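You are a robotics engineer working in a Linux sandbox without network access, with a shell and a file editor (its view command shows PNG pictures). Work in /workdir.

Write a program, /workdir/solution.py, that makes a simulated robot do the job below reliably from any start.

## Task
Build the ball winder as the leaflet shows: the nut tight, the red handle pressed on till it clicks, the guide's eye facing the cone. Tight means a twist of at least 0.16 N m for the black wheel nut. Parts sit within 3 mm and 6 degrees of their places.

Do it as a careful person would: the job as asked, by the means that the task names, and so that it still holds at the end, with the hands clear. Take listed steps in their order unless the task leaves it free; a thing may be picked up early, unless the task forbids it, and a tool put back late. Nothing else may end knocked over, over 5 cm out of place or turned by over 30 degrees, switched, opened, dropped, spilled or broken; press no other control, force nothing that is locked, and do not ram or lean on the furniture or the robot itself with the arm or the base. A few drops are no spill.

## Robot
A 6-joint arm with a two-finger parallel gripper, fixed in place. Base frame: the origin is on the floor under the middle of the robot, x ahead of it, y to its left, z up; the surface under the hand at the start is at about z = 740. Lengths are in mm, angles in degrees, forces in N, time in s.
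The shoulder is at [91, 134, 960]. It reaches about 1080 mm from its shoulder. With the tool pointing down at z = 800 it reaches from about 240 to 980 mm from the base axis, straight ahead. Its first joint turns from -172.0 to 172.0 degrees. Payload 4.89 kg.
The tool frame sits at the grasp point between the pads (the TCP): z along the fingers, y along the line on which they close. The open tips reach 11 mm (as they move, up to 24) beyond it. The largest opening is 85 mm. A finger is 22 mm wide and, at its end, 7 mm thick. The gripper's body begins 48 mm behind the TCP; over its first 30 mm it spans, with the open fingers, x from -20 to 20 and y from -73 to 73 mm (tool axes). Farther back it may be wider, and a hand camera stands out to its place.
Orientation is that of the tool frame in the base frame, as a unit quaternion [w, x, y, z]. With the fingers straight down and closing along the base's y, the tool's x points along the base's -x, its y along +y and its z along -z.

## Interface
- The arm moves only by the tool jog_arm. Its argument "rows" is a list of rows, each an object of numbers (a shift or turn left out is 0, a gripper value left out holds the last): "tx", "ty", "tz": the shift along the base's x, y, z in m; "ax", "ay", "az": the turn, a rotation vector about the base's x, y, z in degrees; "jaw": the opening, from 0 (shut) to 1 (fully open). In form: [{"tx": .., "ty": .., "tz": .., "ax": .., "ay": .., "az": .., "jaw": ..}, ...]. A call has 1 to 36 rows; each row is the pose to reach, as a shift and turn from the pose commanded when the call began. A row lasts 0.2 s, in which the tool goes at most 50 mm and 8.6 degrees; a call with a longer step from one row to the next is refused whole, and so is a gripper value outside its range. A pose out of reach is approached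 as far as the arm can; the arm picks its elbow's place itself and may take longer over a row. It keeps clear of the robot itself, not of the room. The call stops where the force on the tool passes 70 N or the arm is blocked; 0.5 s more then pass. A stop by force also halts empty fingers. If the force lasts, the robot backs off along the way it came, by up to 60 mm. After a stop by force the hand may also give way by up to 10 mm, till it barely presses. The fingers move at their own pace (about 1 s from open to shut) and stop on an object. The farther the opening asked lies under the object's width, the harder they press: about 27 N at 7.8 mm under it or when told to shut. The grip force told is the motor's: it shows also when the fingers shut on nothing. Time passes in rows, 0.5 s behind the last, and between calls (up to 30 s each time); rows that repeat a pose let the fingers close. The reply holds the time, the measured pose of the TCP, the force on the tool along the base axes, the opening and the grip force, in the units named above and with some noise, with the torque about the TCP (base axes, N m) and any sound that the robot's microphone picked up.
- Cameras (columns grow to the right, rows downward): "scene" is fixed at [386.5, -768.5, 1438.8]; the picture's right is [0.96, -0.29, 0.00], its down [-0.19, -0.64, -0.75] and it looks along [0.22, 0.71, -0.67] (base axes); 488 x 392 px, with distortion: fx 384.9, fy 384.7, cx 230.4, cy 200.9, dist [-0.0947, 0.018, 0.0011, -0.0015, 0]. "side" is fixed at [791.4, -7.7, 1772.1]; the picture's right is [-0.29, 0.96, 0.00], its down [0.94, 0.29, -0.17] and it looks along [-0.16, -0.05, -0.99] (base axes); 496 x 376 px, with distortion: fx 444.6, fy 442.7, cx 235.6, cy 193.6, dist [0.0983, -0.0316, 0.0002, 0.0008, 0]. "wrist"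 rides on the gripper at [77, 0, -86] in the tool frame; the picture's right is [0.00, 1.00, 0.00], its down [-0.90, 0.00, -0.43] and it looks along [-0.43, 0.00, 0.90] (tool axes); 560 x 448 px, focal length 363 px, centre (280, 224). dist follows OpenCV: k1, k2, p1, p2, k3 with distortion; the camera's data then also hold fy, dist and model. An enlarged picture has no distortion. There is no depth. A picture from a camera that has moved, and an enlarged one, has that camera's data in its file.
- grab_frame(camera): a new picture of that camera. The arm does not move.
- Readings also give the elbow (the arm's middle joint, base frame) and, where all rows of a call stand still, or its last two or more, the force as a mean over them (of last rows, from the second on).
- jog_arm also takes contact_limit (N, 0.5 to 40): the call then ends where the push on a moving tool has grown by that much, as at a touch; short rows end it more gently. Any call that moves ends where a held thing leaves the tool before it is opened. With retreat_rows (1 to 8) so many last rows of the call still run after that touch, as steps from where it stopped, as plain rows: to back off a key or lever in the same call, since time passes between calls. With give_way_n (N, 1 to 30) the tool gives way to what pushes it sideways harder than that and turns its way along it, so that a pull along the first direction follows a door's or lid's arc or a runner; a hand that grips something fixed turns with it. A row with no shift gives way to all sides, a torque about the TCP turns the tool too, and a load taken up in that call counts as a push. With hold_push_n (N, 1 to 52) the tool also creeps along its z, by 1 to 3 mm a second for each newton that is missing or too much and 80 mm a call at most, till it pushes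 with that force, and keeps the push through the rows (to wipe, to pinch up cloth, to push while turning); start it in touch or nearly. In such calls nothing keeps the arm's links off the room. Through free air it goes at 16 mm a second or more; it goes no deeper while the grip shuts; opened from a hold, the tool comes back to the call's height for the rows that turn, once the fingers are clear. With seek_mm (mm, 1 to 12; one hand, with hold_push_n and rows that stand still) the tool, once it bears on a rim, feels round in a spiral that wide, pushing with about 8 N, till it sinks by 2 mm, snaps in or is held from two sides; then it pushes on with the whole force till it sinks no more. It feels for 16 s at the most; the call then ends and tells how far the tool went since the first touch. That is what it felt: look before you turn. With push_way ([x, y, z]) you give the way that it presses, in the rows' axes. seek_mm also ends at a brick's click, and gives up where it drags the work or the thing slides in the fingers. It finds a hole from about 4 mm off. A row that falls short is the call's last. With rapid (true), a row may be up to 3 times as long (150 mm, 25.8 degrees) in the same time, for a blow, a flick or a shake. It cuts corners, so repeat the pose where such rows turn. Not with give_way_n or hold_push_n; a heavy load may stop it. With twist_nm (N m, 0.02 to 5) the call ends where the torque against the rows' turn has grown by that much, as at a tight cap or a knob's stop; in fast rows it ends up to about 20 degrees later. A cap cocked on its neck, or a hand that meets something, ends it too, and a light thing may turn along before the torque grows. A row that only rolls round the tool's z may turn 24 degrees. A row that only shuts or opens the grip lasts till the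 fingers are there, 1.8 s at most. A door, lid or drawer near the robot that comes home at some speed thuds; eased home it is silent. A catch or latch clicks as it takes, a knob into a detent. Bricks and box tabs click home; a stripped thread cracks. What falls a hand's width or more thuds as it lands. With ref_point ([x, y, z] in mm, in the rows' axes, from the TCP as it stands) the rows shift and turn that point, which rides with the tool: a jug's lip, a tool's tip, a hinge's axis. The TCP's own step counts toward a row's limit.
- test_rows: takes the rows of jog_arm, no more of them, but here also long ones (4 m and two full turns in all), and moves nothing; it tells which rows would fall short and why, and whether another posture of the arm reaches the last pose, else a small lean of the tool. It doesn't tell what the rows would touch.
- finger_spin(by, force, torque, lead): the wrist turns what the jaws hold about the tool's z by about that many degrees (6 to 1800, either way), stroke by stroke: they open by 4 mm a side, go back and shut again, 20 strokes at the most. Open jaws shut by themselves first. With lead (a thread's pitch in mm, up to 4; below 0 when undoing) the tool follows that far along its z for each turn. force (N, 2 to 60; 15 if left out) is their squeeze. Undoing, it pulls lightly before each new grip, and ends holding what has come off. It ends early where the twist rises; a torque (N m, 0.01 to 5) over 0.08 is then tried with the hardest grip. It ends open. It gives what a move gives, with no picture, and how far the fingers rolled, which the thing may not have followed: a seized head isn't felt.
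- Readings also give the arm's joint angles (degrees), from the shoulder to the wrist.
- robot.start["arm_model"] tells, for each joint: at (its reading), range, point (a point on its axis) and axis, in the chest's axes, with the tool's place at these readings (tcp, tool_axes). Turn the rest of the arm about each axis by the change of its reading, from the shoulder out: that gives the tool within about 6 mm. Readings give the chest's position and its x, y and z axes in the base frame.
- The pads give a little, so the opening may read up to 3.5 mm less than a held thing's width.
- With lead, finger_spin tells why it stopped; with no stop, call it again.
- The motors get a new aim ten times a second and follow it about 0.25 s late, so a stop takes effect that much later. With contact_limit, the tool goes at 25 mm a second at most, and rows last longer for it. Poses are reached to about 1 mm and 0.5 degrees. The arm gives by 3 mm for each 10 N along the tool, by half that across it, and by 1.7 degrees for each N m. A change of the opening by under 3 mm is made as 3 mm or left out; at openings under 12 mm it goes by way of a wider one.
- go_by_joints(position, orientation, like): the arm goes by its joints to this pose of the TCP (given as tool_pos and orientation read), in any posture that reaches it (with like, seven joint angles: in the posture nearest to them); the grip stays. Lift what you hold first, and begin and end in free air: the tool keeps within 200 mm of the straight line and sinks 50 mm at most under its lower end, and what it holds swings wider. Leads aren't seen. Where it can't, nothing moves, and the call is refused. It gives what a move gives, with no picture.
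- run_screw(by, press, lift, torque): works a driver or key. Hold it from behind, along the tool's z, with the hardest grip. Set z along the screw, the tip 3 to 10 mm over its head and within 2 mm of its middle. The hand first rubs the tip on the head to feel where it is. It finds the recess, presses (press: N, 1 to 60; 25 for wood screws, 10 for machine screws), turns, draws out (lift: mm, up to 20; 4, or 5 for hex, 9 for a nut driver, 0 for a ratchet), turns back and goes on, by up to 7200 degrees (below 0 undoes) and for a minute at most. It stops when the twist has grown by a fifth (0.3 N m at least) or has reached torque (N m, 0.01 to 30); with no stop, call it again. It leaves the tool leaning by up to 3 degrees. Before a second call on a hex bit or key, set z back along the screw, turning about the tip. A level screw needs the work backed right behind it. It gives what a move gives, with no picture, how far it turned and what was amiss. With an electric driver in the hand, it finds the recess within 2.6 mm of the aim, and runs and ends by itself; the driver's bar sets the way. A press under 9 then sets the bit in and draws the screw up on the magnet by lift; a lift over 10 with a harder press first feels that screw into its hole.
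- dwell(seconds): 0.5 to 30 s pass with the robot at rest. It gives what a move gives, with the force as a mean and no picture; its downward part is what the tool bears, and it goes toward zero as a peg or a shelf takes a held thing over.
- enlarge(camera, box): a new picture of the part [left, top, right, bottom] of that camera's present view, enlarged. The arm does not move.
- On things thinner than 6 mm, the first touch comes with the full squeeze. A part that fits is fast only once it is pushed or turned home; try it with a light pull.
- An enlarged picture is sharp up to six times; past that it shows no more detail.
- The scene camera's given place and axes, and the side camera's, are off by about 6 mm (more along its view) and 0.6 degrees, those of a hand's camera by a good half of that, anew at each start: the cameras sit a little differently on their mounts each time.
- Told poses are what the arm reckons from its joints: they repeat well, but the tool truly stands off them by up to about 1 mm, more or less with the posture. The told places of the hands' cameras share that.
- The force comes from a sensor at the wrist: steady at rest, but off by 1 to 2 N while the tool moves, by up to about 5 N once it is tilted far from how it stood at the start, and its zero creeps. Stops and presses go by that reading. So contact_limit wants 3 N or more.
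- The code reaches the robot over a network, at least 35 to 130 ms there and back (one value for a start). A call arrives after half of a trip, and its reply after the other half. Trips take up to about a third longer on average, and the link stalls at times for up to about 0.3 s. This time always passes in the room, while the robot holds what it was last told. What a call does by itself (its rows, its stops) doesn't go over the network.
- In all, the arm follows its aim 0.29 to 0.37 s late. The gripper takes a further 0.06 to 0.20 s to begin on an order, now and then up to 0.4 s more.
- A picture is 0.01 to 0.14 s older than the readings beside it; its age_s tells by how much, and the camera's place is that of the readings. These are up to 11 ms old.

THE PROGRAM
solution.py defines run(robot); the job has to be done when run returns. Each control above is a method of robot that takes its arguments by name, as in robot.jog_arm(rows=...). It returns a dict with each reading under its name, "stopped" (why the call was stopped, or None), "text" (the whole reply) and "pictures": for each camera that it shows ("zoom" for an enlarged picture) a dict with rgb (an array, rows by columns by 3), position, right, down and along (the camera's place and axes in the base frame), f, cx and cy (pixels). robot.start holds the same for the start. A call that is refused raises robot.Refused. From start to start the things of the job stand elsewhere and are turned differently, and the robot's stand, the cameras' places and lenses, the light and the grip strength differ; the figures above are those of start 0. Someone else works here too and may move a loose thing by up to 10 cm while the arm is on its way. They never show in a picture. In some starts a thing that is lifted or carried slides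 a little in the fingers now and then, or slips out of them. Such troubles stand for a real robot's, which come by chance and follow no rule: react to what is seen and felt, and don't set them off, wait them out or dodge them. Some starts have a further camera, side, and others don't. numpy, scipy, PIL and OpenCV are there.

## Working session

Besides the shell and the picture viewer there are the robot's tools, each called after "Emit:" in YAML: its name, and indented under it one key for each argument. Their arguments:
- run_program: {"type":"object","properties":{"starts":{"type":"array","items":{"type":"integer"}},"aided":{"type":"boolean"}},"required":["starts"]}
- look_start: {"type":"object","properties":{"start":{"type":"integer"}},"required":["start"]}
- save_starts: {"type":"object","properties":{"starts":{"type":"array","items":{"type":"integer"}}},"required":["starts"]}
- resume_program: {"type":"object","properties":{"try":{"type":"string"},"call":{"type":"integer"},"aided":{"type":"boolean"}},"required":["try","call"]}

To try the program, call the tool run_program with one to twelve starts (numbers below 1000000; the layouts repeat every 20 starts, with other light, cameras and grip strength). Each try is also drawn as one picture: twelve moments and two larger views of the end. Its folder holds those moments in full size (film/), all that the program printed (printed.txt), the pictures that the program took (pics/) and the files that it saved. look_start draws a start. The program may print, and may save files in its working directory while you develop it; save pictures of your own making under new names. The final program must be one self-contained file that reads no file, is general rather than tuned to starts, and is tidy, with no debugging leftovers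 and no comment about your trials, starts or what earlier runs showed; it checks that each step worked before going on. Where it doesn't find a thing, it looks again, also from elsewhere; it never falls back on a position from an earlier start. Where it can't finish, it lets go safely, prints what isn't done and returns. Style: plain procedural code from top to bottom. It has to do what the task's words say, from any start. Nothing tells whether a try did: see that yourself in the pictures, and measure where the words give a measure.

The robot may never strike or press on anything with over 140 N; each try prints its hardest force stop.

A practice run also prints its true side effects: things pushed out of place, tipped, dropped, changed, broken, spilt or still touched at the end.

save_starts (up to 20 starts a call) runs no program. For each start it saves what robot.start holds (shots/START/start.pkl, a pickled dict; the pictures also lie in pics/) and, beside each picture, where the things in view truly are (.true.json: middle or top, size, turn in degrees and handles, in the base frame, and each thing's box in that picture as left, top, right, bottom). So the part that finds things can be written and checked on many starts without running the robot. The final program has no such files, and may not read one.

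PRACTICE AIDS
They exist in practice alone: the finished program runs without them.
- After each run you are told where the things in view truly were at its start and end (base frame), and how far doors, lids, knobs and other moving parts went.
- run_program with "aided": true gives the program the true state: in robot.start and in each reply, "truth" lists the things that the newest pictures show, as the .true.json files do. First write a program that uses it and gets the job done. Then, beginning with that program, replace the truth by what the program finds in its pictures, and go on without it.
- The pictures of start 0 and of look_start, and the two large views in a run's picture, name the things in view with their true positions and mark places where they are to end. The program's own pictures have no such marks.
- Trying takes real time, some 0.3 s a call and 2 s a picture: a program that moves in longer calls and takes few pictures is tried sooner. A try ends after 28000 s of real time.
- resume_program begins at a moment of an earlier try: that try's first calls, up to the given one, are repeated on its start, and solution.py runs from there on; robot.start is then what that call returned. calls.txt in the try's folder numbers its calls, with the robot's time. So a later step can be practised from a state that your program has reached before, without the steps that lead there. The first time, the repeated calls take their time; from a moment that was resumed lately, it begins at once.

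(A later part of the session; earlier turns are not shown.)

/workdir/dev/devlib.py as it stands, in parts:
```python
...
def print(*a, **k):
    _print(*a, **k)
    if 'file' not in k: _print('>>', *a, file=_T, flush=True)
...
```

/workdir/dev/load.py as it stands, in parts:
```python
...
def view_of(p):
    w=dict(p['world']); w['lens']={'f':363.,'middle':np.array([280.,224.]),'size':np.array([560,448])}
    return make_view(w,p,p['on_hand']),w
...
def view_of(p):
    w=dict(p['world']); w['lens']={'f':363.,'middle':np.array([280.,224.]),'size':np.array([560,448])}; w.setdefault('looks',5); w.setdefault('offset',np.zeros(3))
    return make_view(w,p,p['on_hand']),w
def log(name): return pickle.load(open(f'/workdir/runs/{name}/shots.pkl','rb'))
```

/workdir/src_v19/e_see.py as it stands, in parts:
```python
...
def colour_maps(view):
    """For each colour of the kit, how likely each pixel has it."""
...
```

```bash
cd /workdir; cat src/g_grip.py
```

```text
# ---------------------------------------------------------------- gripping
# A grip is the tool's pose in a part's frame: spun round the part's axis, then leant over sideways.

LEANS = (0, -15, 15, -30, 30, -45, 45, -60, 60, -90, 90, -135, 135)
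# The nut is turned about the tool's axis, and the handle's side has to be in the camera's view.
FITTING_LEANS = {"nut": (0,), "handle": (0, -15, -30, -45, -60, -90, 90)}


def tilt_of(pose):
    return angle_between(pose[:3, 2], Z)


@functools.lru_cache(maxsize=1024)
def leant_grip(kind, spin, lean, tilts):
    """The grip that bears on most of a part, with the tips clear of what it rests on at these tilts; and on how much."""
    part, points = PARTS[kind], carry(turn(-spin * Z), SHAPES[kind]["points"])
    tool = turn(lean * Y) @ DOWN
    across, along = tool[:3, 0], tool[:3, 2]
    tips = np.stack(np.meshgrid(np.arange(-24, 24.1, 0.5), 0.0, np.arange(-12, 90, 0.5)), -1).reshape(-1, 3)
    for tilt in tilts:
        up = carry(turn(np.copysign(tilt, lean) * Y), Z)
        floor = part["zone"][0] if tilt == 0 else (points @ up).min() + 2.2
        tips = tips[tips @ up - 11 * abs(across @ up) >= floor - 0.01]
    heights = np.arange(0.5, points[:, 2].max())
    zone = (part["zone"][0] < heights) & (heights < part["zone"][1])
    wide = distances(SHAPES[kind], carry(turn(spin * Z), np.outer(heights, Z) + (part["width"] / 2 + 0.8) * Y)) < 0
    axis = np.outer(heights, Z) - tips[:, None]
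    aside, deep = np.abs(axis @ across), -axis @ along
    on_pad = np.tanh(np.maximum(np.minimum(11 - aside, np.minimum(deep, 36 - deep)), 0) / 2)
    borne = on_pad[:, zone].sum(1) - 4 * ((aside < 13.5) & (deep > 0))[:, wide].sum(1) - 0.001 * np.abs(tips[:, 0])
    return shift(*tips[borne.argmax()]) @ tool @ shift(z=-tip_reach(part["width"])), borne.max()


def way_in(kind, grip):
    """How far the tool has to draw back along its axis to be clear of the part."""
    ahead = carry(inverse(grip), SHAPES[kind]["points"])
    aside = np.abs(ahead[:, 0])
    return tip_reach(PARTS[kind]["width"]) - ahead[aside <= max(25, aside.min()), 2].min() + 14


def hand_room(world, kind, pose, grip, opening, things, rise):
    """Least gap round the hand as it comes to a part or leaves it, and as it lifts or lowers the part."""
    tool, width = pose @ grip, PARTS[kind]["width"]
    if abs(tool[2, 1]) > 0.36 or tool[2, 2] > -0.45:
        return -1.0
    own, back = things + [(SHAPES[kind], pose)], way_in(kind, grip)
    gap, low = clearance(world, tool, opening, own)
    if min(gap, low) < 0.8:
        return -1.0
    gaps = [gap] + [clearance(world, tool @ shift(z=-share * back), opening, own)[0] for share in (0.25, 0.6, 1)]
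    gaps += [clearance(world, shift(*share * rise) @ tool, width, things)[0] for share in (0, 0.5, 1)]
    return min(gaps)


def plan_grip(world, thing, seat, rise, leans=LEANS):
    """The most upright grip that can take the thing up and lower it onto the seat; None if there is none."""
    kind, things = thing["kind"], obstacles(world, thing)
    part = PARTS[kind]
    spins = range(0, 360, 90 if kind == "guide" else 15)
    tilts = [tilt_of(pose) for pose in (thing["pose"], seat)]
    rests = tuple(0 if tilt < 25 else round(tilt) for tilt in tilts)
    others = [(SHAPES[other["kind"]], other["pose"]) for other in world["loose"] if other is not thing]
    if min(room_left(placed(shift(*share * rise) @ seat, filling(SHAPES[kind])), others) for share in (0, 0.5, 1)) < 2:
        return None

    def merit(pose, grip, opening, way):
        gap = hand_room(world, kind, pose, grip, opening, things, way)
        return -np.inf if gap < 1.2 else min(gap, 4.0) - abs(wrist_roll(pose @ grip)) / 200

    def cost(lean):
        """Steep grips are best; leant to its own side, the camera sees a part end on."""
        return max(abs(tilt - abs(lean)) for tilt in tilts) / 20 + 0.8 * (15 < lean < 90)

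    best = (-np.inf, None)
    for lean in sorted(leans, key=cost):
        if best[0] > 3.5 - cost(lean) or cost(lean) > 3.9:
            break
        leant = [leant_grip(kind, spin % 180 if kind == "guide" else 0, lean, rests) for spin in spins]
        grips = [turn(spin * Z) @ grip for spin, (grip, _) in zip(spins, leant)]
        ends = [merit(seat, grip, part["width"] + 9, rise) - max(5 - borne, 0) if borne > 1.5 else -np.inf
                for grip, (_, borne) in zip(grips, leant)]
        for opening, penalty in ((part["width"] + 15, 0), (part["width"] + 8, 1)):
            for k, grip in enumerate(grips):
                twins = range(len(grips)) if part["round"] else (k, k - 2) if kind == "guide" else (k,)
                end = max(twins, key=lambda twin: ends[twin])
                if ends[end] > -np.inf and abs((thing["pose"] @ grip)[2, 1]) < 0.14 + 0.2 * (kind == "guide"):
                    value = (merit(thing["pose"], grip, opening, 40 * Z) + ends[end]) / 2 - penalty - cost(lean)
                    if value > best[0]:
                        best = (value, {"grip": grip, "opening": opening, "spin": spins[k] - spins[end], "lean": lean})
    return best[1]


def take_hold(world, thing, plan):
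    """Look at a loose part once more from close by, then go in and grip it."""
    kind, grip = thing["kind"], plan["grip"]
    back = way_in(kind, grip)
    trace("PLAN", kind, plan["opening"], plan["spin"], plan["lean"], thing["pose"] @ grip)
    set_jaw(world, plan["opening"])
    travel(world, thing["pose"] @ grip @ shift(z=-back))
    there = look_again(world, thing)
    forget(world, thing)
    world["lost"] = thing["pose"][:3, 3]
    if not there:
        raise Trouble(f"the {kind} is not where it was")
    tool = thing["pose"] @ grip
    near = tool @ shift(z=8 - back)
    if follow(world, straight(world["aim"], near, 4, False) + straight(near, tool, 4), contact_limit=6)["stopped"]:
        trace("stopped", said(world["reply"]))
        slide(world, tool @ shift(z=-back))
        raise Trouble(f"the fingers met something on the way to the {kind}")
    set_jaw(world, 0)
    pose = thing["pose"] @ turn(plan["spin"] * Z)
    seat = inverse(world["tool"]) @ pose
    world["held"] = {"kind": kind, "from": pose, "grip": shift(y=-seat[1, 3]) @ seat}
    trace("gripped", kind, world["width"], world["reply"]["gripper_force"], seat)
    if abs(world["width"] - PARTS[kind]["width"]) > 4:
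        let_go(world)
        raise Trouble(f"the grip on the {kind} is wrong")


def check_grip(world):
    """Measure how the held part sits in the fingers: as it was gripped, slid down in them, or also tipped."""
    held = world["held"]
    thing = SHAPES[held["kind"]]
    points = carry(world["tool"] @ held["grip"], thing["points"])
    view = close_up(world, np.vstack([points, points - 15 * Z]), 6)
    pose, axes = world["tool"] @ held["grip"], world["tool"] @ shift(z=15)
    others = in_the_way(world) + [(BOARD, world["board"])]
    still = refine(thing, view, pose, (0.25, 0.3, 0.25, 0.2, 0.2, 0.2), axes, others, rough=False)
    slid = max((refine(thing, view, shift(z=-drop) @ pose, (0.25, 0.25, 2, 0.2, 0.2, 0.2), None, others, rough=False)
                for drop in range(-3, 25, 3)), key=lambda result: result[1])
    tipped = max((refine(thing, view, axes @ turn(angle * Y) @ inverse(axes) @ start, (4, 0.15, 4, 0.2, 5, 0.2), axes, others)
                  for start in (pose, slid[0]) for angle in (0, -10, 10, -20, 20)[:1 if slid[1] > 0.88 else None]),
                 key=lambda result: result[1])
    for tag, (p, q) in zip(("still", "slid", "tipped"), (still, slid, tipped)):
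        trace("in hand", tag, (p - pose)[:3, 3], turn_between(pose, p), q, world["width"])
    pose, quality = max(still, (slid[0], slid[1] - 0.04), (tipped[0], tipped[1] - 0.12), key=lambda result: result[1])
    if quality > 0.45:
        held["grip"] = inverse(world["tool"]) @ pose
    return quality > 0.45


def let_go(world):
    """Open the fingers and draw them back from the part."""
    held, world["held"] = world["held"], None
    set_jaw(world, max(world["width"], PARTS[held["kind"]]["width"]) + 9)
    slide(world, world["aim"] @ shift(z=-way_in(held["kind"], inverse(held["grip"]))), 12)


def set_down(world, rest):
    """Stand or lay the held part on the bench."""
    held = world["held"]
    travel(world, shift(z=28) @ rest @ inverse(held["grip"]))
    check_grip(world)
    over, end = (shift(z=z) @ rest @ inverse(held["grip"]) for z in (6, -8))
    follow(world, straight(world["aim"], over, 4, False) + straight(over, end, 2, False), contact_limit=5)
    trace("set down", inverse(rest) @ world["tool"] @ held["grip"], said(world["reply"]))
    thing = {"kind": held["kind"], "pose": rest}
    world["lost"] = rest[:3, 3]
    let_go(world)
    if look_again(world, thing):
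        world["loose"].append(thing)


def free_places(world):
    """The roomiest points of bare bench between the robot and the board, each with its room."""
    set_jaw(world, OPEN)
    if not look_from(world, bench_point(world, -190, 0), 520, (0, 12, 25.5)):
        return []
    view = take_stock(world)
    bare = cv2.medianBlur(np.uint8(colour_maps(view)["bench"] > 0.3), 5) * unhidden(view)
    room = cv2.distanceTransform(np.pad(bare[1:-1, 1:-1], 1), cv2.DIST_L2, 3) * 520 / view["f"]
    points = np.array([bench_point(world, x, y) for x in range(-260, -99, 20) for y in range(-340, 341, 20)])
    rooms = sample(room, pixels(view, carry(inverse(view["eye"]), points)))
    places = []
    for k in np.argsort(-rooms):
        if rooms[k] > 45 and all(np.linalg.norm(points[k] - point) > 110 for point, _ in places):
            places.append((points[k], rooms[k]))
    return places[:4]


def ways_aside(world, thing, places, rest=None):
    """Yields the poses on the free places that a part can be moved to, each with its grip; by default in its usual rest."""
    kind = thing["kind"]
    rest = PARTS[kind]["rests"][0] if rest is None else rest
    for point, room in places:
        for heading in bearing(point - SHOULDER) + np.array([180, 90, -90, 0]):
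            pose = resting(SHAPES[kind], turn(heading * Z) @ rest, point, world["bench"])
            plan = room > SHAPES[kind]["radius"] + 10 and plan_grip(world, thing, pose, 30 * Z)
            if plan:
                yield pose, plan


def put_aside(world, thing, ways):
    """Move a part by the first of these ways; tells whether there was one."""
    for pose, plan in ways:
        take_hold(world, thing, plan)
        set_down(world, pose)
        return True
    return False


def imagine(world, thing, pose):
    """The world as it would be with a loose thing at another pose, and that thing."""
    moved = dict(thing, pose=pose)
    return dict(world, loose=[moved if other is thing else other for other in world["loose"]]), moved


def can_grip(world, thing):
    return plan_grip(world, thing, thing["pose"], 0 * Z) is not None


def neighbours(world, poses, reach):
    """The loose parts within reach of any of these poses, the nearest first."""
    gaps = [(min(np.linalg.norm((thing["pose"] - pose)[:2, 3]) for pose in poses), k) for k, thing in enumerate(world["loose"])]
    return [world["loose"][k] for gap, k in sorted(gaps) if gap < reach and world["loose"][k]["kind"] != "offcut"]


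def clear_seat(world, thing, seat):
    """Put aside a part that could not be gripped any more once this one is fitted; tells whether one was moved."""
    after, _ = imagine(world, thing, seat)
    for other in neighbours(world, [seat], SHAPES[thing["kind"]]["radius"] + 90):
        if other is not thing and not can_grip(after, other) and can_grip(world, other):
            places = free_places(world)
            unmoved = is_loose(world, other) and is_loose(world, thing)
            return not unmoved or put_aside(world, other, ways_aside(world, other, places))
    return False


def tips_over(world, point, gap):
    """The roomiest pose that holds the shut finger tips so far over a point; None if there is no room."""
    things, choices = obstacles(world), []
    for axis in [-Z] + [carry(turn(heading * Z) @ turn(25 * Y), -Z) for heading in range(0, 360, 45)]:
        for roll in range(-150, 151, 30):
            tool = rolled_tool(point + gap * Z - tip_reach(0) * axis, axis, roll)
            room = min(clearance(world, tool, 0, things)[0], 6)
            choices.append((room - 0.005 * abs(roll) - 25 * (1 + axis[2]) if room > 2 else -np.inf, tool))
    merit, tool = max(choices, key=lambda choice: choice[0])
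    return tool if merit > -np.inf else None


def touch(world, point, reach=8.0):
    """Lower the shut finger tips onto something at this point; its height, or None if they meet nothing."""
    tool = tips_over(world, point, reach)
    if tool is None:
        return None
    set_jaw(world, 0)
    travel(world, tool)
    return world["tool"][2, 3] - tip_reach(0) if feel(world, shift(z=-2 * reach) @ tool, 4, 1.5) else None


def drag(world, thing):
    """Press the finger tips on a part that can't be gripped, and draw it to where it can; tells whether there was a way."""
    body, things = SHAPES[thing["kind"]], obstacles(world, thing)
    spheres = placed(thing["pose"], filling(body))
    column = carry(thing["pose"], body["middle"]) + np.outer(np.arange(70, 0, -0.5), Z)
    top = column[np.maximum(distances(body, carry(inverse(thing["pose"]), column)), 0).argmin()]
    ways = [carry(turn(heading * Z), length * X) for length in (30, 55) for heading in range(0, 360, 30)]
    rooms = [[room_left(placed(shift(*share * way), spheres), things) for share in (0, 0.3, 0.6, 1)] for way in ways]
    for room, way in sorted(zip(rooms, ways), key=lambda pair: np.linalg.norm(pair[1]) - 2 * pair[0][-1])[:8]:
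        after, moved = imagine(world, thing, shift(*way) @ thing["pose"])
        if min(room) > min(room[0], 0) - 1 and can_grip(after, moved) and touch(world, top, 12.0) is not None:
            forget(world, thing)
            world["lost"] = top
            follow(world, straight(world["aim"], shift(*way) @ world["aim"], 3), hold_push_n=6, push_way=[0, 0, -1])
            trace("dragged", way, said(world["reply"]))
            slide(world, shift(z=40) @ world["aim"], 8)
            return True
    return False


def better_ways(world, thing, places, fits):
    """Yields ways aside after which a part fits, or can at least be brought into its usual rest."""
    for pose, plan in ways_aside(world, thing, places):
        if fits(*imagine(world, thing, pose)):
            yield pose, plan
    rest = lying(90) if tilt_of(thing["pose"]) > 125 else shift(*-thing["pose"][:3, 3]) @ thing["pose"]
    for pose, plan in ways_aside(world, thing, places[:2], rest):
        after, moved = imagine(world, thing, pose)
        if fits(after, moved) or any(fits(*imagine(after, moved, last)) for last, _ in ways_aside(after, moved, places[:2])):
            yield pose, plan


def make_room(world, thing, seat, fits):
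    """Move the part, or else a neighbour of it or of its seat, so that the part can be fitted."""
    places = free_places(world)
    if not is_loose(world, thing) or put_aside(world, thing, better_ways(world, thing, places, fits)):
        return
    others = [other for other in neighbours(world, [thing["pose"], seat], 200) if other is not thing]
    if not can_grip(dict(world, loose=[thing]), thing) and drag(world, thing):
        return
    if not any(put_aside(world, other, ways_aside(world, other, places)) for other in others):
        if not any(not can_grip(world, other) and drag(world, other) for other in [thing] + others):
            raise Trouble(f"there is no way to grip the {thing['kind']}")
```

```bash
cd /workdir; cat src/h_job.py src/y_world.py src/z_run.py; cat dev/build.sh dev/final.py dev/drops.py dev/t_loc.py dev/cases.py dev/last.sh
```

```text
# ---------------------------------------------------------------- the steps


def level_board(world):
    """Feel the board's height, which the pictures tell only roughly."""
    for spot in ([0, -100, 0], [0, 75, 0]):
        height = touch(world, carry(world["board"], spot))
        if height is not None:
            rise = height - world["board"][2, 3]
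            world["bench"] += rise
            for pose in [world["board"], world["leaflet"]] + [thing["pose"] for thing in world["loose"]]:
                pose[2, 3] += rise
            trace("board height", height)
            return slide(world, shift(z=60) @ world["aim"])


def prepare(world):
    """Find the board and the parts, and measure the board closely."""
    world.update(sights=[], loose=[], blur=5.0)
    find_board(world)
    measure_board(world, 280, (0, 120, -120))
    survey(world, bench_point(world, 0, 0))
    level_board(world)
    set_jaw(world, OPEN)
    measure_board(world, 185, (-140, -50, 40, 130))
    world["ready"] = True


def fetch(world, kind, seat):
    """Get a part into the hand, gripped so that it can go onto the seat."""
    fits = functools.partial(plan_grip, seat=seat, rise=(PARTS[kind]["entry"] + 26) * seat[:3, 2],
                             leans=FITTING_LEANS.get(kind, LEANS))
    for _ in range(6):
        things = [thing for thing in world["loose"] if thing["kind"] == kind]
        whole = things and not set(missing(world)) - {"offcut"}
        survey(world, (things[0]["pose"][:3, 3] + seat[:3, 3]) / 2 if whole else world["lost"])
        things = [thing for thing in world["loose"] if thing["kind"] == kind]
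        if not things:
            raise Trouble(f"no {kind} is to be seen")
        if clear_seat(world, things[0], seat):
            continue
        for thing in things:
            plan = fits(world, thing)
            if plan:
                return take_hold(world, thing, plan)
        make_room(world, things[0], seat, fits)
    raise Trouble(f"the {kind} can't be gripped")


def height_over(world, seat):
    return (inverse(seat) @ world["tool"] @ world["held"]["grip"])[2, 3]


def lower_onto(world, seat, home):
    """Bring the held part over its pin or socket and lower it till it is within home mm of its seat."""
    held = world["held"]
    entry = PARTS[held["kind"]]["entry"]
    travel(world, seat @ shift(z=entry + 26) @ inverse(held["grip"]))
    for _ in range(3):
        if not check_grip(world):
            raise Trouble(f"the {held['kind']} does not sit right in the fingers")
        over, end = (seat @ shift(z=z) @ inverse(held["grip"]) for z in (entry + 5, -4))
        follow(world, straight(world["aim"], over, 4, False) + straight(over, end, 3, False), contact_limit=6)
        trace("down", inverse(seat) @ world["tool"] @ held["grip"], said(world["reply"]))
        if height_over(world, seat) > home:
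            check_grip(world)
        if height_over(world, seat) > home:
            note(world, world["robot"].jog_arm(rows=[{}], hold_push_n=10, seek_mm=3, push_way=(-seat[:3, 2]).tolist()))
            trace("seek", inverse(seat) @ world["tool"] @ held["grip"], said(world["reply"]))
        if height_over(world, seat) <= home:
            return
        slide(world, shift(*(entry + 14 - height_over(world, seat)) * seat[:3, 2]) @ world["aim"], 6)
    raise Trouble(f"the {held['kind']} does not go onto its place")


def tighten(world, seat):
    """Run the nut down its thread till the twist rises, then try it with more than the twist asked for."""
    robot, held = world["robot"], world["held"]
    tool, height = world["tool"], height_over(world, seat)
    for _ in range(8):
        reply = note(world, robot.finger_spin(by=900, force=15, torque=0.24, lead=1.0))
        trace("spin", world["tool"], said(reply))
        height = max(height - abs(reply["fingers rolled"]) / 360, 0.0)
        tool[2, 3] = seat[2, 3] + height + PARTS["nut"]["zone"][0] + tip_reach(PARTS["nut"]["width"])
        follow(world, swing(world["aim"], rolled_tool(tool[:3, 3], -Z, 0), 3.0))
        held["grip"] = inverse(world["tool"]) @ seat @ shift(z=height)
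        if "twist" in str(reply["stopped"]):
            set_jaw(world, 0)
            before = world["tool"]
            reply = note(world, robot.jog_arm(rows=[{"az": -0.6 * k} for k in range(1, 31)], twist_nm=0.21))
            trace("twist", turn_between(before, world["tool"]), height, said(reply))
            if "torque" in str(reply["stopped"]):
                return
    let_go(world)
    raise Trouble("the nut does not get tight")


def press_handle(world, seat):
    """Press on the handle with the shut finger tips till it clicks."""
    if touch(world, carry(seat, (HANDLE_LENGTH + 3) * Z)) is None:
        return False
    home = False
    for force in (22, 30, 40):
        if not home:
            feel(world, shift(z=-16) @ world["aim"], force, 1.5)
            height = world["tool"][2, 3] - tip_reach(0) - seat[2, 3] - HANDLE_LENGTH
            trace("press", force, height, said(world["reply"]))
            home = height < 0.5 or height < 1.5 and "snap" in world["heard"]
    slide(world, shift(z=35) @ world["aim"])
    set_jaw(world, 60)
    return home


def place_of(world, name):
    """Where a part belongs in the finished winder."""
    _, base, place = STEPS[name]
    return (world["board"] if base == "board" else place_of(world, base)) @ place


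def pin_of(world, name):
    """Frame of the upright axis that a fitted part can turn round."""
    base = STEPS[name][1]
    return shift(*place_of(world, name if base == "board" else base)[:3, 3])


def misfit(world, name):
    """How far a fitted part stands too high and is turned from its place; None if it isn't seen there."""
    kind, thing = STEPS[name][0], world["built"][name]
    place, pin, others = place_of(world, name), pin_of(world, name), in_the_way(world, thing) + [(BOARD, world["board"])]
    turning = {"spindle": 12, "cone": 4, "handle": 3, "guide": 1}.get(kind, 0)
    middle = carry(place, SHAPES[kind]["middle"])
    for heading in (None, 0, 90, -90):
        if heading is not None or not in_view(world, middle):
            set_jaw(world, OPEN)
            if not look_from(world, middle, 260, (25.5, 38), bearing(middle - SHOULDER) + (heading or 0) + np.array([0, 20, -20])):
                continue
        view = close_up(world, carry(place, SHAPES[kind]["points"]), 10)
        pose, quality = refine(SHAPES[kind], view, thing["pose"], (0.3, 0.3, 0.3 if kind == "handle" else 3, 0, 0, turning), pin, others)
        if kind == "wheel":
            pose, sure = turn_wheel(view, pose, others)
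            quality = min(quality, sure)
        height, angle = (pose - place)[2, 3], turn_between(place, pose)[2]
        trace("misfit", name, height, angle, inverse(place) @ pose, quality)
        if quality > 0.6:
            return height, angle
    return None


def in_view(world, point):
    ahead = carry(inverse(world["tool"] @ CAMERA), point)
    return 90 < ahead[2] < 300 and np.abs(ahead[:2]).max() < 0.4 * ahead[2]


def true_up(world, name, angle):
    """Grip a fitted part again, turn it round its pin by this angle and push it down."""
    thing, pin = world["built"][name], pin_of(world, name)
    plan = plan_grip(world, thing, place_of(world, name), 0 * Z)
    if plan is None:
        raise Trouble(f"the {name} can't be gripped to set it right")
    del world["built"][name]
    world["loose"].append(thing)
    take_hold(world, thing, plan)
    tool = world["aim"]
    follow(world, [pin @ turn(share * angle * Z) @ inverse(pin) @ tool for share in shares(abs(angle) / 2 + 1)])
    feel(world, shift(*-14 * place_of(world, name)[:3, 2]) @ world["aim"], 10, 2.0)
    thing["pose"] = place_of(world, name)
    world["built"][name] = thing
    let_go(world)


def secure(world, name):
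    """Check that a fitted part sits in its place, and set it right if it doesn't."""
    kind, thing = STEPS[name][0], world["built"][name]
    for _ in range(4):
        found = misfit(world, name)
        if found is None:
            del world["built"][name]
            world["lost"] = thing["pose"][:3, 3]
            raise Trouble(f"the {name} is not on its place")
        height, angle = found
        pin = pin_of(world, name)
        thing["pose"] = pin @ turn(angle * Z) @ inverse(pin) @ place_of(world, name)
        if height < 2.4 and (abs(angle) < 3 or kind == "guide"):
            return
        thing["pose"][2, 3] += max(height, 0)
        true_up(world, name, -angle)
    raise Trouble(f"the {name} does not stay in its place")


def build(world, name):
    """One step of the leaflet: put the part on, make it fast, and check it."""
    kind, base, place = STEPS[name]
    seat = (world["board"] if base == "board" else world["built"][base]["pose"]) @ place
    if name not in world["built"]:
        fetch(world, kind, seat)
        world["heard"] = ""
        lower_onto(world, seat, {"nut": 7.5, "handle": 4.0}.get(kind, 2.0))
        if kind == "nut":
            tighten(world, seat)
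        world["built"][name] = {"kind": kind, "pose": seat}
        let_go(world)
    if kind == "handle" and not press_handle(world, seat):
        if misfit(world, name) is None:
            del world["built"][name]
        raise Trouble("the handle has not clicked")
    secure(world, name)


def new_world(robot):
    """All that the program knows about the robot and the room."""
    lens = robot.start["pictures"]["wrist"]
    world = {
        "robot": robot, "heard": "", "offset": np.zeros(3), "looks": 0, "mount": np.eye(4), "blur": 5.0, "sights": [],
        "lens": {"f": lens["f"], "middle": np.array([lens["cx"], lens["cy"]]), "size": np.array(lens["rgb"].shape[1::-1])},
        "bench": 740.0, "board": None, "leaflet": None, "ready": False,
        "loose": [], "built": {}, "held": None, "lost": np.array([650.0, 0.0, 740.0]), "done": set(),
        "dismissed": [],
    }
    note(world, robot.start)
    return world


def work(world):
    """Do whatever is still to do, from the state that things are in."""
    if world["held"]:
        set_down(world, world["held"]["from"])
    elif world["aim"][2, 3] < world["bench"] + 220:
        slide(world, lifted(world["aim"], world["aim"][2, 3] + 60), 15)
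    if not world["ready"]:
        prepare(world)
    for name in STEPS:
        if name not in world["done"] or name not in world["built"]:
            world["done"].discard(name)
            build(world, name)
            world["done"].add(name)
    for name in ("handle", "cone"):
        secure(world, name)


def withdraw(world):
    """Let go of anything still held, where it rests on something, and take the hand well clear."""
    for _ in range(3):
        try:
            if world["held"]:
                feel(world, shift(z=world["bench"] - world["aim"][2, 3]) @ world["aim"], 5, 4.0)
                let_go(world)
            return slide(world, lifted(world["aim"], max(world["bench"] + 300, world["aim"][2, 3])))
        except (Trouble, world["robot"].Refused) as trouble:
            print(f"While withdrawing: {trouble}.")


def run(robot):
    world = new_world(robot)
    finished, troubles = False, collections.Counter()
    while not finished and sum(troubles.values()) < 20 and max(troubles.values(), default=0) < 4:
        try:
            work(world)
            finished = True
        except (Trouble, robot.Refused) as trouble:
            print(f"Trouble: {trouble}.")
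            trace(said(world["reply"]))
            troubles[str(trouble), len(world["done"])] += 1
            world["dismissed"] = []
    withdraw(world)
    undone = [name for name in STEPS if name not in world["done"] or name not in world["built"]]
    if finished:
        print("The ball winder is built.")
    else:
        print("Not done: " + (", ".join(undone) or "the last check of the handle and the cone") + ".")
#!/bin/bash
cd /workdir; cat src/*.py dev/devlib.py "$@" > solution.py; python3 -c "import ast;ast.parse(open('solution.py').read())"
import glob,re,ast
s=''.join(open(f).read() for f in sorted(glob.glob('/workdir/src/*.py')))
out=[]
for l in s.split('\n'):
    t=l.strip()
    if t.startswith('trace(') or t.startswith('for tag, ') or t=='before = world["tool"]': continue
    out.append(l)
s='\n'.join(out).rstrip('\n')+'\n'
s=s.replace(', "lean": lean}','}')
ast.parse(s); assert 'trace' not in s and 'said(' not in s
open('/workdir/solution.py','w').write(s)
print(len(s.split('\n')),'lines; longest',max(map(len,s.split('\n'))))
# practice only: open the fingers once at a random point of each carry
import inspect
_follow = follow
_dropped = []
_rng = None
DROP_P = 0.4
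def follow(world, poses, **options):
    global _rng
    if _rng is None: _rng = np.random.default_rng(int(world['robot'].start['pictures']['wrist']['rgb'].sum()))
    st = [f.function for f in inspect.stack()[1:3]]
    if st == ['travel', 'lower_onto'] and len(world['done']) not in _dropped:
        _dropped.append(len(world['done']))
        if _rng.random() < DROP_P:
            k = int(_rng.integers(max(3, len(poses) // 3), len(poses)))
            _follow(world, poses[:k])
            held = world['held']
            trace('FORCED', held['kind'], inverse(world['board']) @ world['tool'] @ held['grip'])
            rows = [dict(row(world['aim'], p), jaw=(PARTS[held['kind']]['width'] + 12) / 85) for p in (poses[k:k + 4] + [poses[-1]] * 0)]
            world['held'] = None
            note(world, world['robot'].jog_arm(rows=rows))
            world['lost'] = np.append(world['tool'][:2, 3], world['bench'])
            raise Trouble('forced drop of ' + held['kind'])
    return _follow(world, poses, **options)
exec(open('/workdir/dev/load.py').read())
verbose='-v' in sys.argv
_tr=trace
def trace(*a):
    if verbose: _tr(*a)
ims=[]
for a in [a for a in sys.argv[1:] if a!='-v']:
    run,ns=a.split(':')
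    C=pickle.load(open(f'/workdir/cases/{run if "_" in run else "019_start"+run}.pkl','rb'))
    for c in C:
        if ns=='all' or str(c['last']) in ns.split(','):
            vs=[view_of(p) for p in c['shots']]; w=vs[-1][1]; vs=[v for v,_ in vs]
            t=time.time(); pose,q=fit_freely(w,c['kind'],vs,c['point'])
            print(run,c['last'],c['kind'],brief(pose) if pose is not None else None,round(q,2),'%.1fs'%(time.time()-t),flush=True)
            for v in (vs[0],vs[2%len(vs)]):
                im=v['rgb'].copy()
                if pose is not None: draw(im,v,SHAPES[c['kind']],pose)
                ims.append(label(im,f"{run} {c['last']} q{q:.2f}"))
mont(ims,4,480)
import re,pickle,sys,numpy as np,gc,os
run=sys.argv[1]
L=pickle.load(open(f'/workdir/runs/{run}/shots.pkl','rb'))
out=[]
for l in open(f'/workdir/runs/{run}/trace.txt'):
    m=re.match(r'\s*located (\w+) (\d) \[([^\]]*)\].*#(\d+)',l)
    if not m: continue
    kind,n,pt,last=m[1],int(m[2]),np.array(m[3].split(),float),int(m[4])
    if sum(c['kind']==kind and np.linalg.norm(c['point'][:2]-pt[:2])<35 for c in out)>=2: continue
    out.append(dict(run=run,kind=kind,point=pt,last=last,shots=L[last-n+1:last+1]))
os.makedirs('/workdir/cases',exist_ok=True)
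pickle.dump(out,open(f'/workdir/cases/{run}.pkl','wb'))
print(run,[(c['kind'],c['last']) for c in out])
#!/bin/bash
# last.sh START [grep pattern] [run]
cd /workdir; n=${3:-$(ls runs | tail -1 | cut -d_ -f1)}; for d in runs/${n}_start${1:-*}; do echo "== $d"; f=$d/trace.txt; [ -f $f ] || f=$d/printed.txt; sed -e 's/ | joints allow a turn about the tool.s z of: \[[^]]*\]//' -e 's/; the commanded pose[^#]*/ /' -e 's/ | moment: \[[^]]*\]//' -e 's/the force on the tool changed by as much as was asked/touch/' -e 's/  */ /g' $f | grep -E "${2:-.}" | cut -c1-260; done
```

```bash
cd /workdir; cat dev/t_col.py dev/load.py dev/ed.py; ls cases; python3 dev/t_col.py 024_start5:109
```

```text
exec(open('/workdir/dev/load.py').read())
ims=[]
for a in sys.argv[1:]:
    run,n=a.split(':')
    for c in pickle.load(open(f'/workdir/cases/{run}.pkl','rb')):
        if c['last']==int(n):
            vs=[view_of(p) for p in c['shots']]; w=vs[-1][1]; vs=[v for v,_ in vs]
            ims+=[v['rgb'].copy() for v in vs]
            for v in vs:
                ims.append(np.uint8(255*np.dstack([likeness(v,c['kind']),steel(v)*0,1-open_to(w,v,c['kind'])]).clip(0,1)))
mont(ims,4,420)
import glob,pickle,json,sys,time
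for f in sorted(glob.glob('/workdir/src/*.py')): exec(compile(open(f).read(),f,'exec'))
from PIL import Image
np.set_printoptions(precision=2,suppress=True,linewidth=200)
class Fake:
    def __init__(s,start): s.start=start
def brief(T):
    return '[%.2f %.2f %.2f | yaw %.1f tilt %.1f>%.0f]' % (*T[:3, 3], bearing(T[:3, 0]), angle_between(T[:3, 2], Z), bearing(T[:3, 2]))
def mont(ims,cols=4,w=500,name='m'):
    h=w*4//5; ims=[cv2.resize(i,(w,h),interpolation=cv2.INTER_AREA) for i in ims]
    while len(ims)%cols: ims.append(np.zeros((h,w,3),np.uint8))
    Image.fromarray(np.vstack([np.hstack(ims[i:i+cols]) for i in range(0,len(ims),cols)])).save(f'/workdir/pics/{name}.png')
def draw(im,view,thing,pose,col=(0,255,255),others=()):
    P=inverse(view['eye'])@pose
    pts,n=outline(thing,P,view,view['covers']+[(o,inverse(view['eye'])@a,.6) for o,a in others])
    for q in pixels(view,carry(P,pts))[::2]: cv2.circle(im,tuple((q*16).astype(int).tolist()),9,col,-1,cv2.LINE_AA,4)
def truths(s):
    seen={}
    for f in glob.glob(f'/workdir/shots/{s%20}/pics/*.true.json'):
        for t in json.load(open(f))['things']: seen[(t['name'],tuple(t['centre']))]=t
    return list(seen.values())
def label(im,t): cv2.putText(im,str(t),(5,20),0,.65,(255,255,0),2); return im
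def trace(*a):
    print('   ', *[brief(x) if isinstance(x, np.ndarray) and x.shape == (4, 4) else (round(float(x), 2) if isinstance(x, (float, np.floating)) else x) for x in a])
def shots(run):
    L=pickle.load(open(glob.glob(f'/workdir/runs/{run:03d}_*/shots.pkl')[0],'rb')); return L
def view_of(p):
    w=dict(p['world']); w['lens']={'f':363.,'middle':np.array([280.,224.]),'size':np.array([560,448])}
    return make_view(w,p,p['on_hand']),w
def big(v,k=1.7):
    im=cv2.resize(v['rgb'],None,fx=k,fy=k,interpolation=cv2.INTER_CUBIC)
    return im,dict(v,f=v['f']*k,middle=(v['middle']+.5)*k-.5,size=v['size']*k)
def view_of(p):
    w=dict(p['world']); w['lens']={'f':363.,'middle':np.array([280.,224.]),'size':np.array([560,448])}; w.setdefault('looks',5); w.setdefault('offset',np.zeros(3))
    return make_view(w,p,p['on_hand']),w
def log(name): return pickle.load(open(f'/workdir/runs/{name}/shots.pkl','rb'))
def sub(f,a,b):
    f='/workdir/src/'+f if '/' not in f else f
    s=open(f).read(); assert s.count(a)==1,(f,a,s.count(a)); open(f,'w').write(s.replace(a,b))
019_start0.pkl
019_start1.pkl
019_start2.pkl
019_start3.pkl
019_start6.pkl
019_start7.pkl
021_start0.pkl
021_start6.pkl
024_start13.pkl
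024_start14.pkl
024_start17.pkl
024_start5.pkl
w41.pkl
w_018_start19.pkl
w_018_start4.pkl
w_018_start5.pkl
w_019_start0.pkl
w_019_start2.pkl
w_024_start14.pkl
w_024_start16.pkl
w_024_start17.pkl
```

```bash
cd /workdir; python3 dev/t_col.py 024_start5:109 024_start13:109 024_start17:87
```

```text
(no output)
```

View /workdir/pics/m.png

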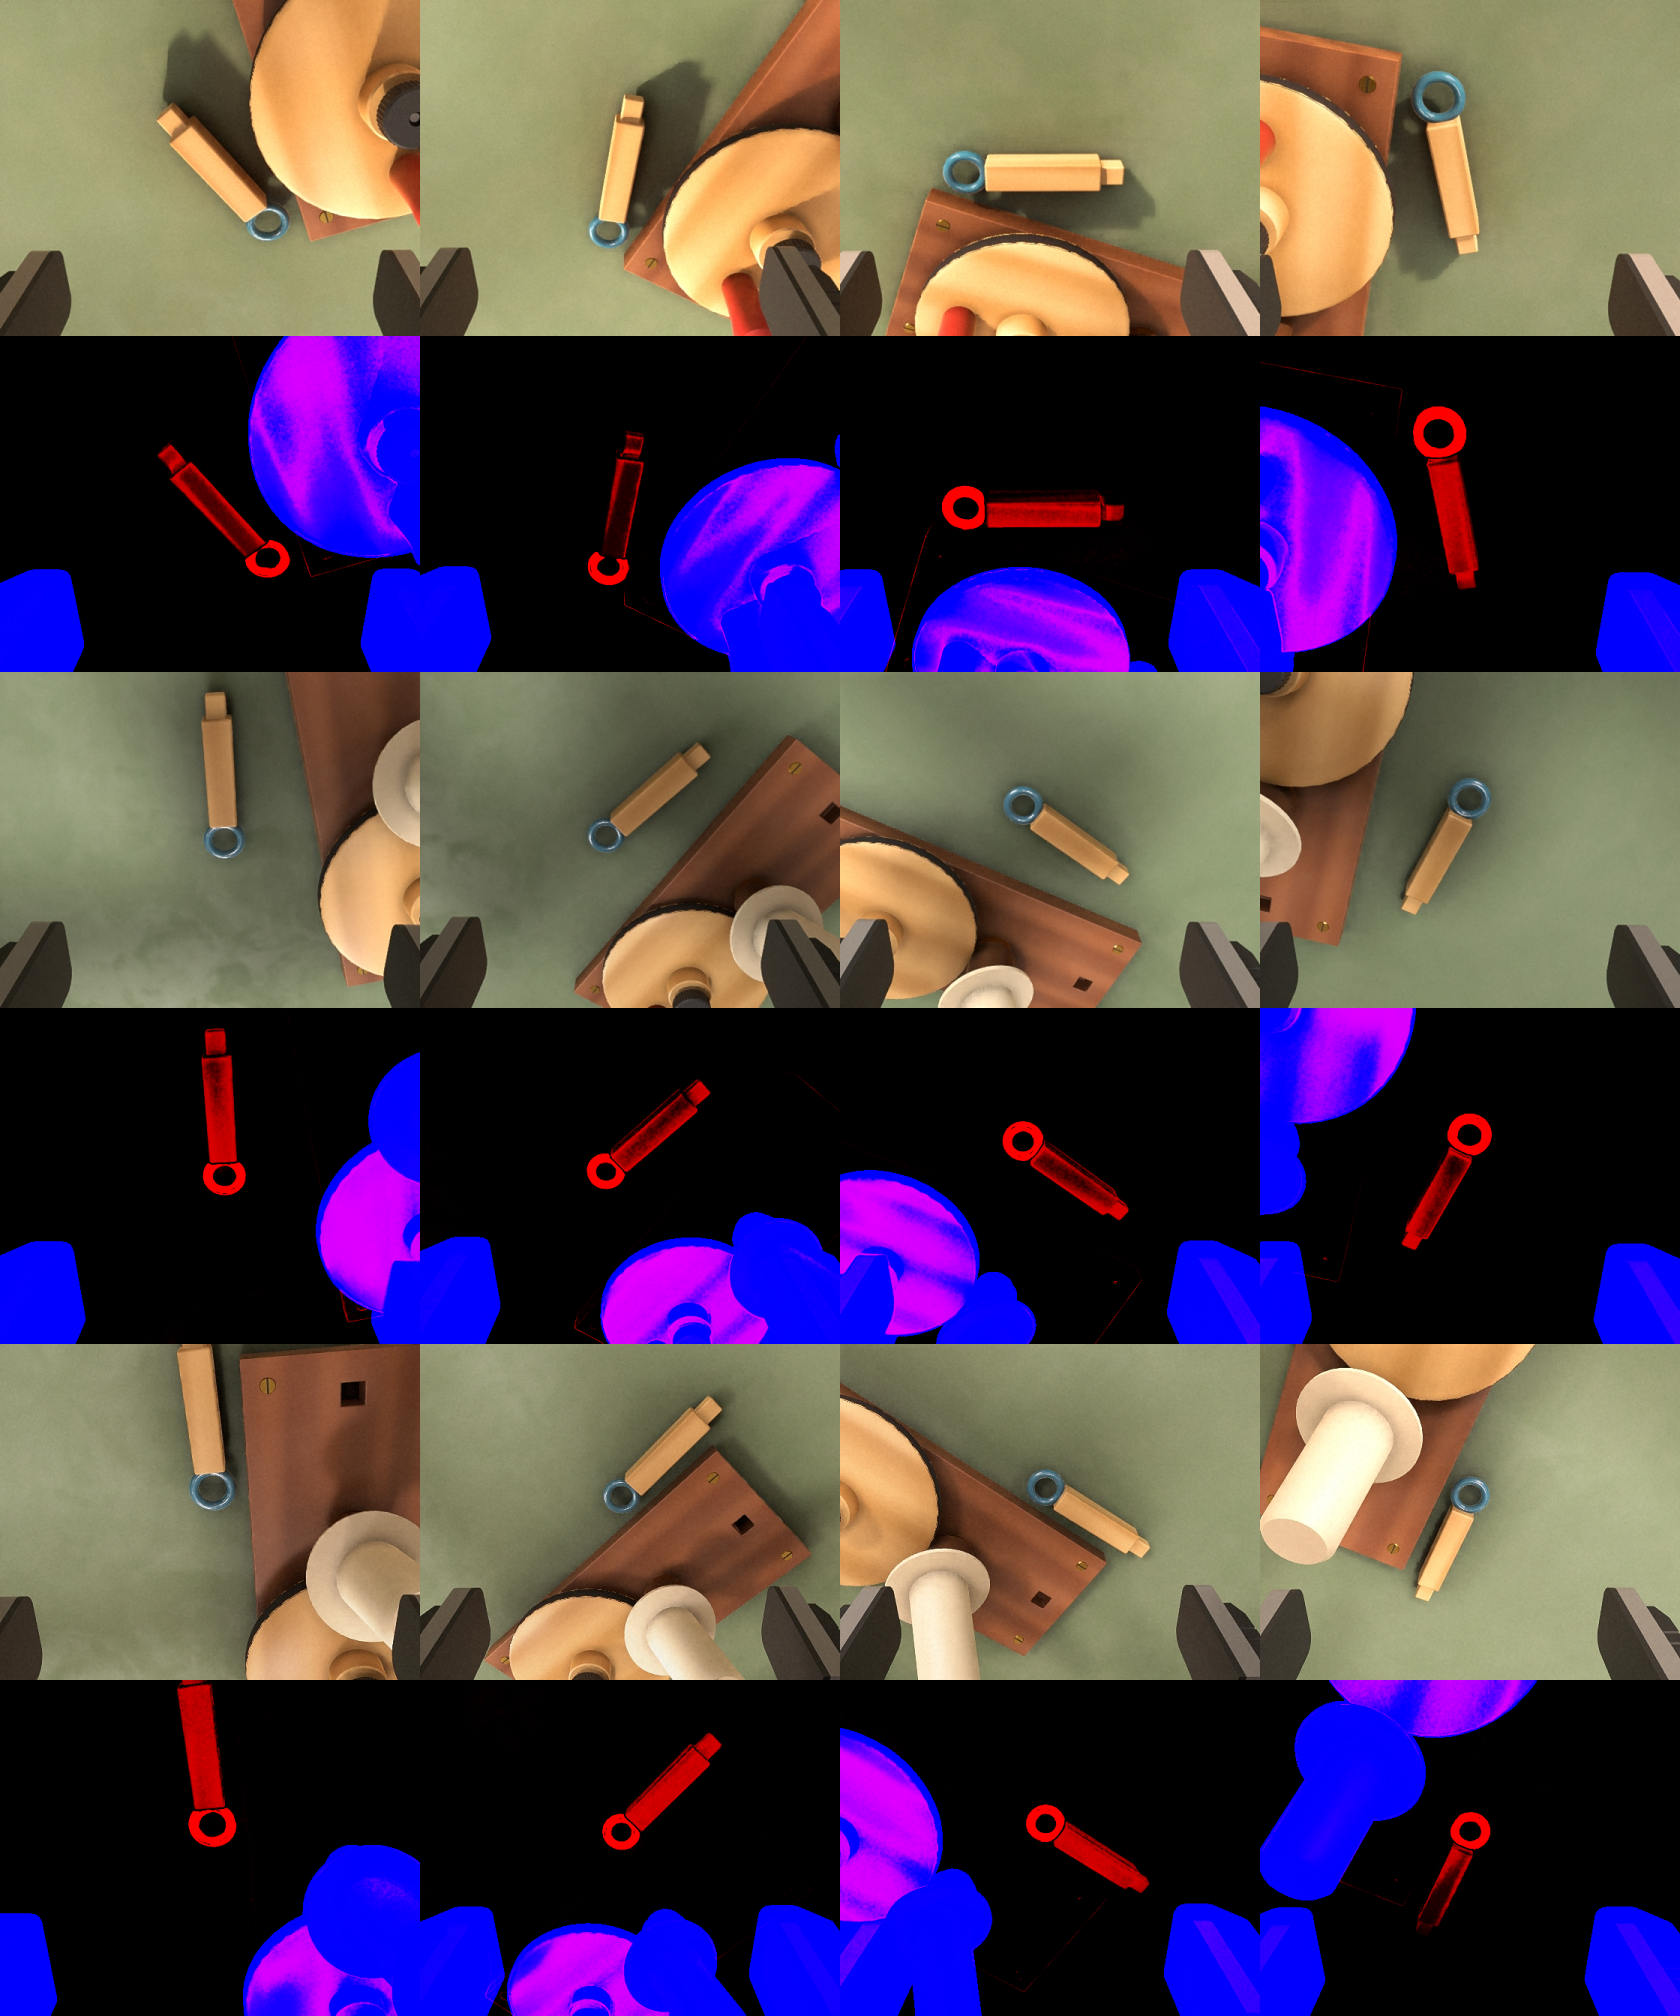

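```bash
cd /workdir; cat > dev/x3.py <<'E'
exec(open('/workdir/dev/load.py').read())
for a,pts in (('024_start5:109',[(215,165),(205,165),(210,172),(195,175)]),('024_start13:109',[(220,100),(235,115),(235,170),(178,180)]),('024_start17:87',[(205,60),(255,95),(255,170),(190,210)])):
    run,n=a.split(':')
    for c in pickle.load(open(f'/workdir/cases/{run}.pkl','rb')):
        if c['last']==int(n):
            vs=[view_of(p)[0] for p in c['shots']]
            for v,(x,y) in zip(vs,pts):
                k=v['size'][0]/420; x,y=int(x*k),int(y*k)
                m=colour_maps(v)
                logs = np.log(cv2.GaussianBlur(v["rgb"].astype(np.float32), (0, 0), 0.7) + 4)
                tones = np.dstack([logs[..., 0] - logs[..., 1], logs[..., 2] - logs[..., 1], logs[..., 1]])
                green = (tones[..., 0] < 0.03) & (tones[..., 1] < -0.1) & (tones[..., 2] > 3.6)
                bench = np.median(tones[green], axis=0)
                print(a,(tones[y-2:y+3,x-2:x+3].mean((0,1))-bench),{k:round(float(m[k][y-2:y+3,x-2:x+3].mean()),2) for k in m if m[k][y-2:y+3,x-2:x+3].mean()>.05})
E
python3 dev/x3.py
```

```text
024_start5:109 [ 0.23 -0.15  0.21] {'brass': 0.67, 'beech': 0.3}
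024_start5:109 [ 0.2  -0.17  0.22] {'brass': 0.88, 'beech': 0.12}
024_start5:109 [ 0.33 -0.2   0.18] {'brass': 0.2, 'beech': 0.79}
024_start5:109 [ 0.29 -0.16  0.21] {'brass': 0.27, 'beech': 0.73}
024_start13:109 [ 0.38 -0.24 -0.08] {'brass': 0.39, 'beech': 0.59}
024_start13:109 [ 0.4  -0.26 -0.05] {'brass': 0.54, 'beech': 0.45}
024_start13:109 [ 0.42 -0.28 -0.13] {'brass': 0.74, 'beech': 0.23}
024_start13:109 [ 0.39 -0.25 -0.1 ] {'brass': 0.44, 'beech': 0.54}
024_start17:87 [ 0.31 -0.2   0.11] {'brass': 0.24, 'beech': 0.76}
024_start17:87 [ 0.34 -0.23  0.11] {'brass': 0.24, 'beech': 0.76}
024_start17:87 [ 0.36 -0.24  0.07] {'brass': 0.28, 'beech': 0.71}
024_start17:87 [ 0.24 -0.17  0.17] {'brass': 0.71, 'beech': 0.28}
```

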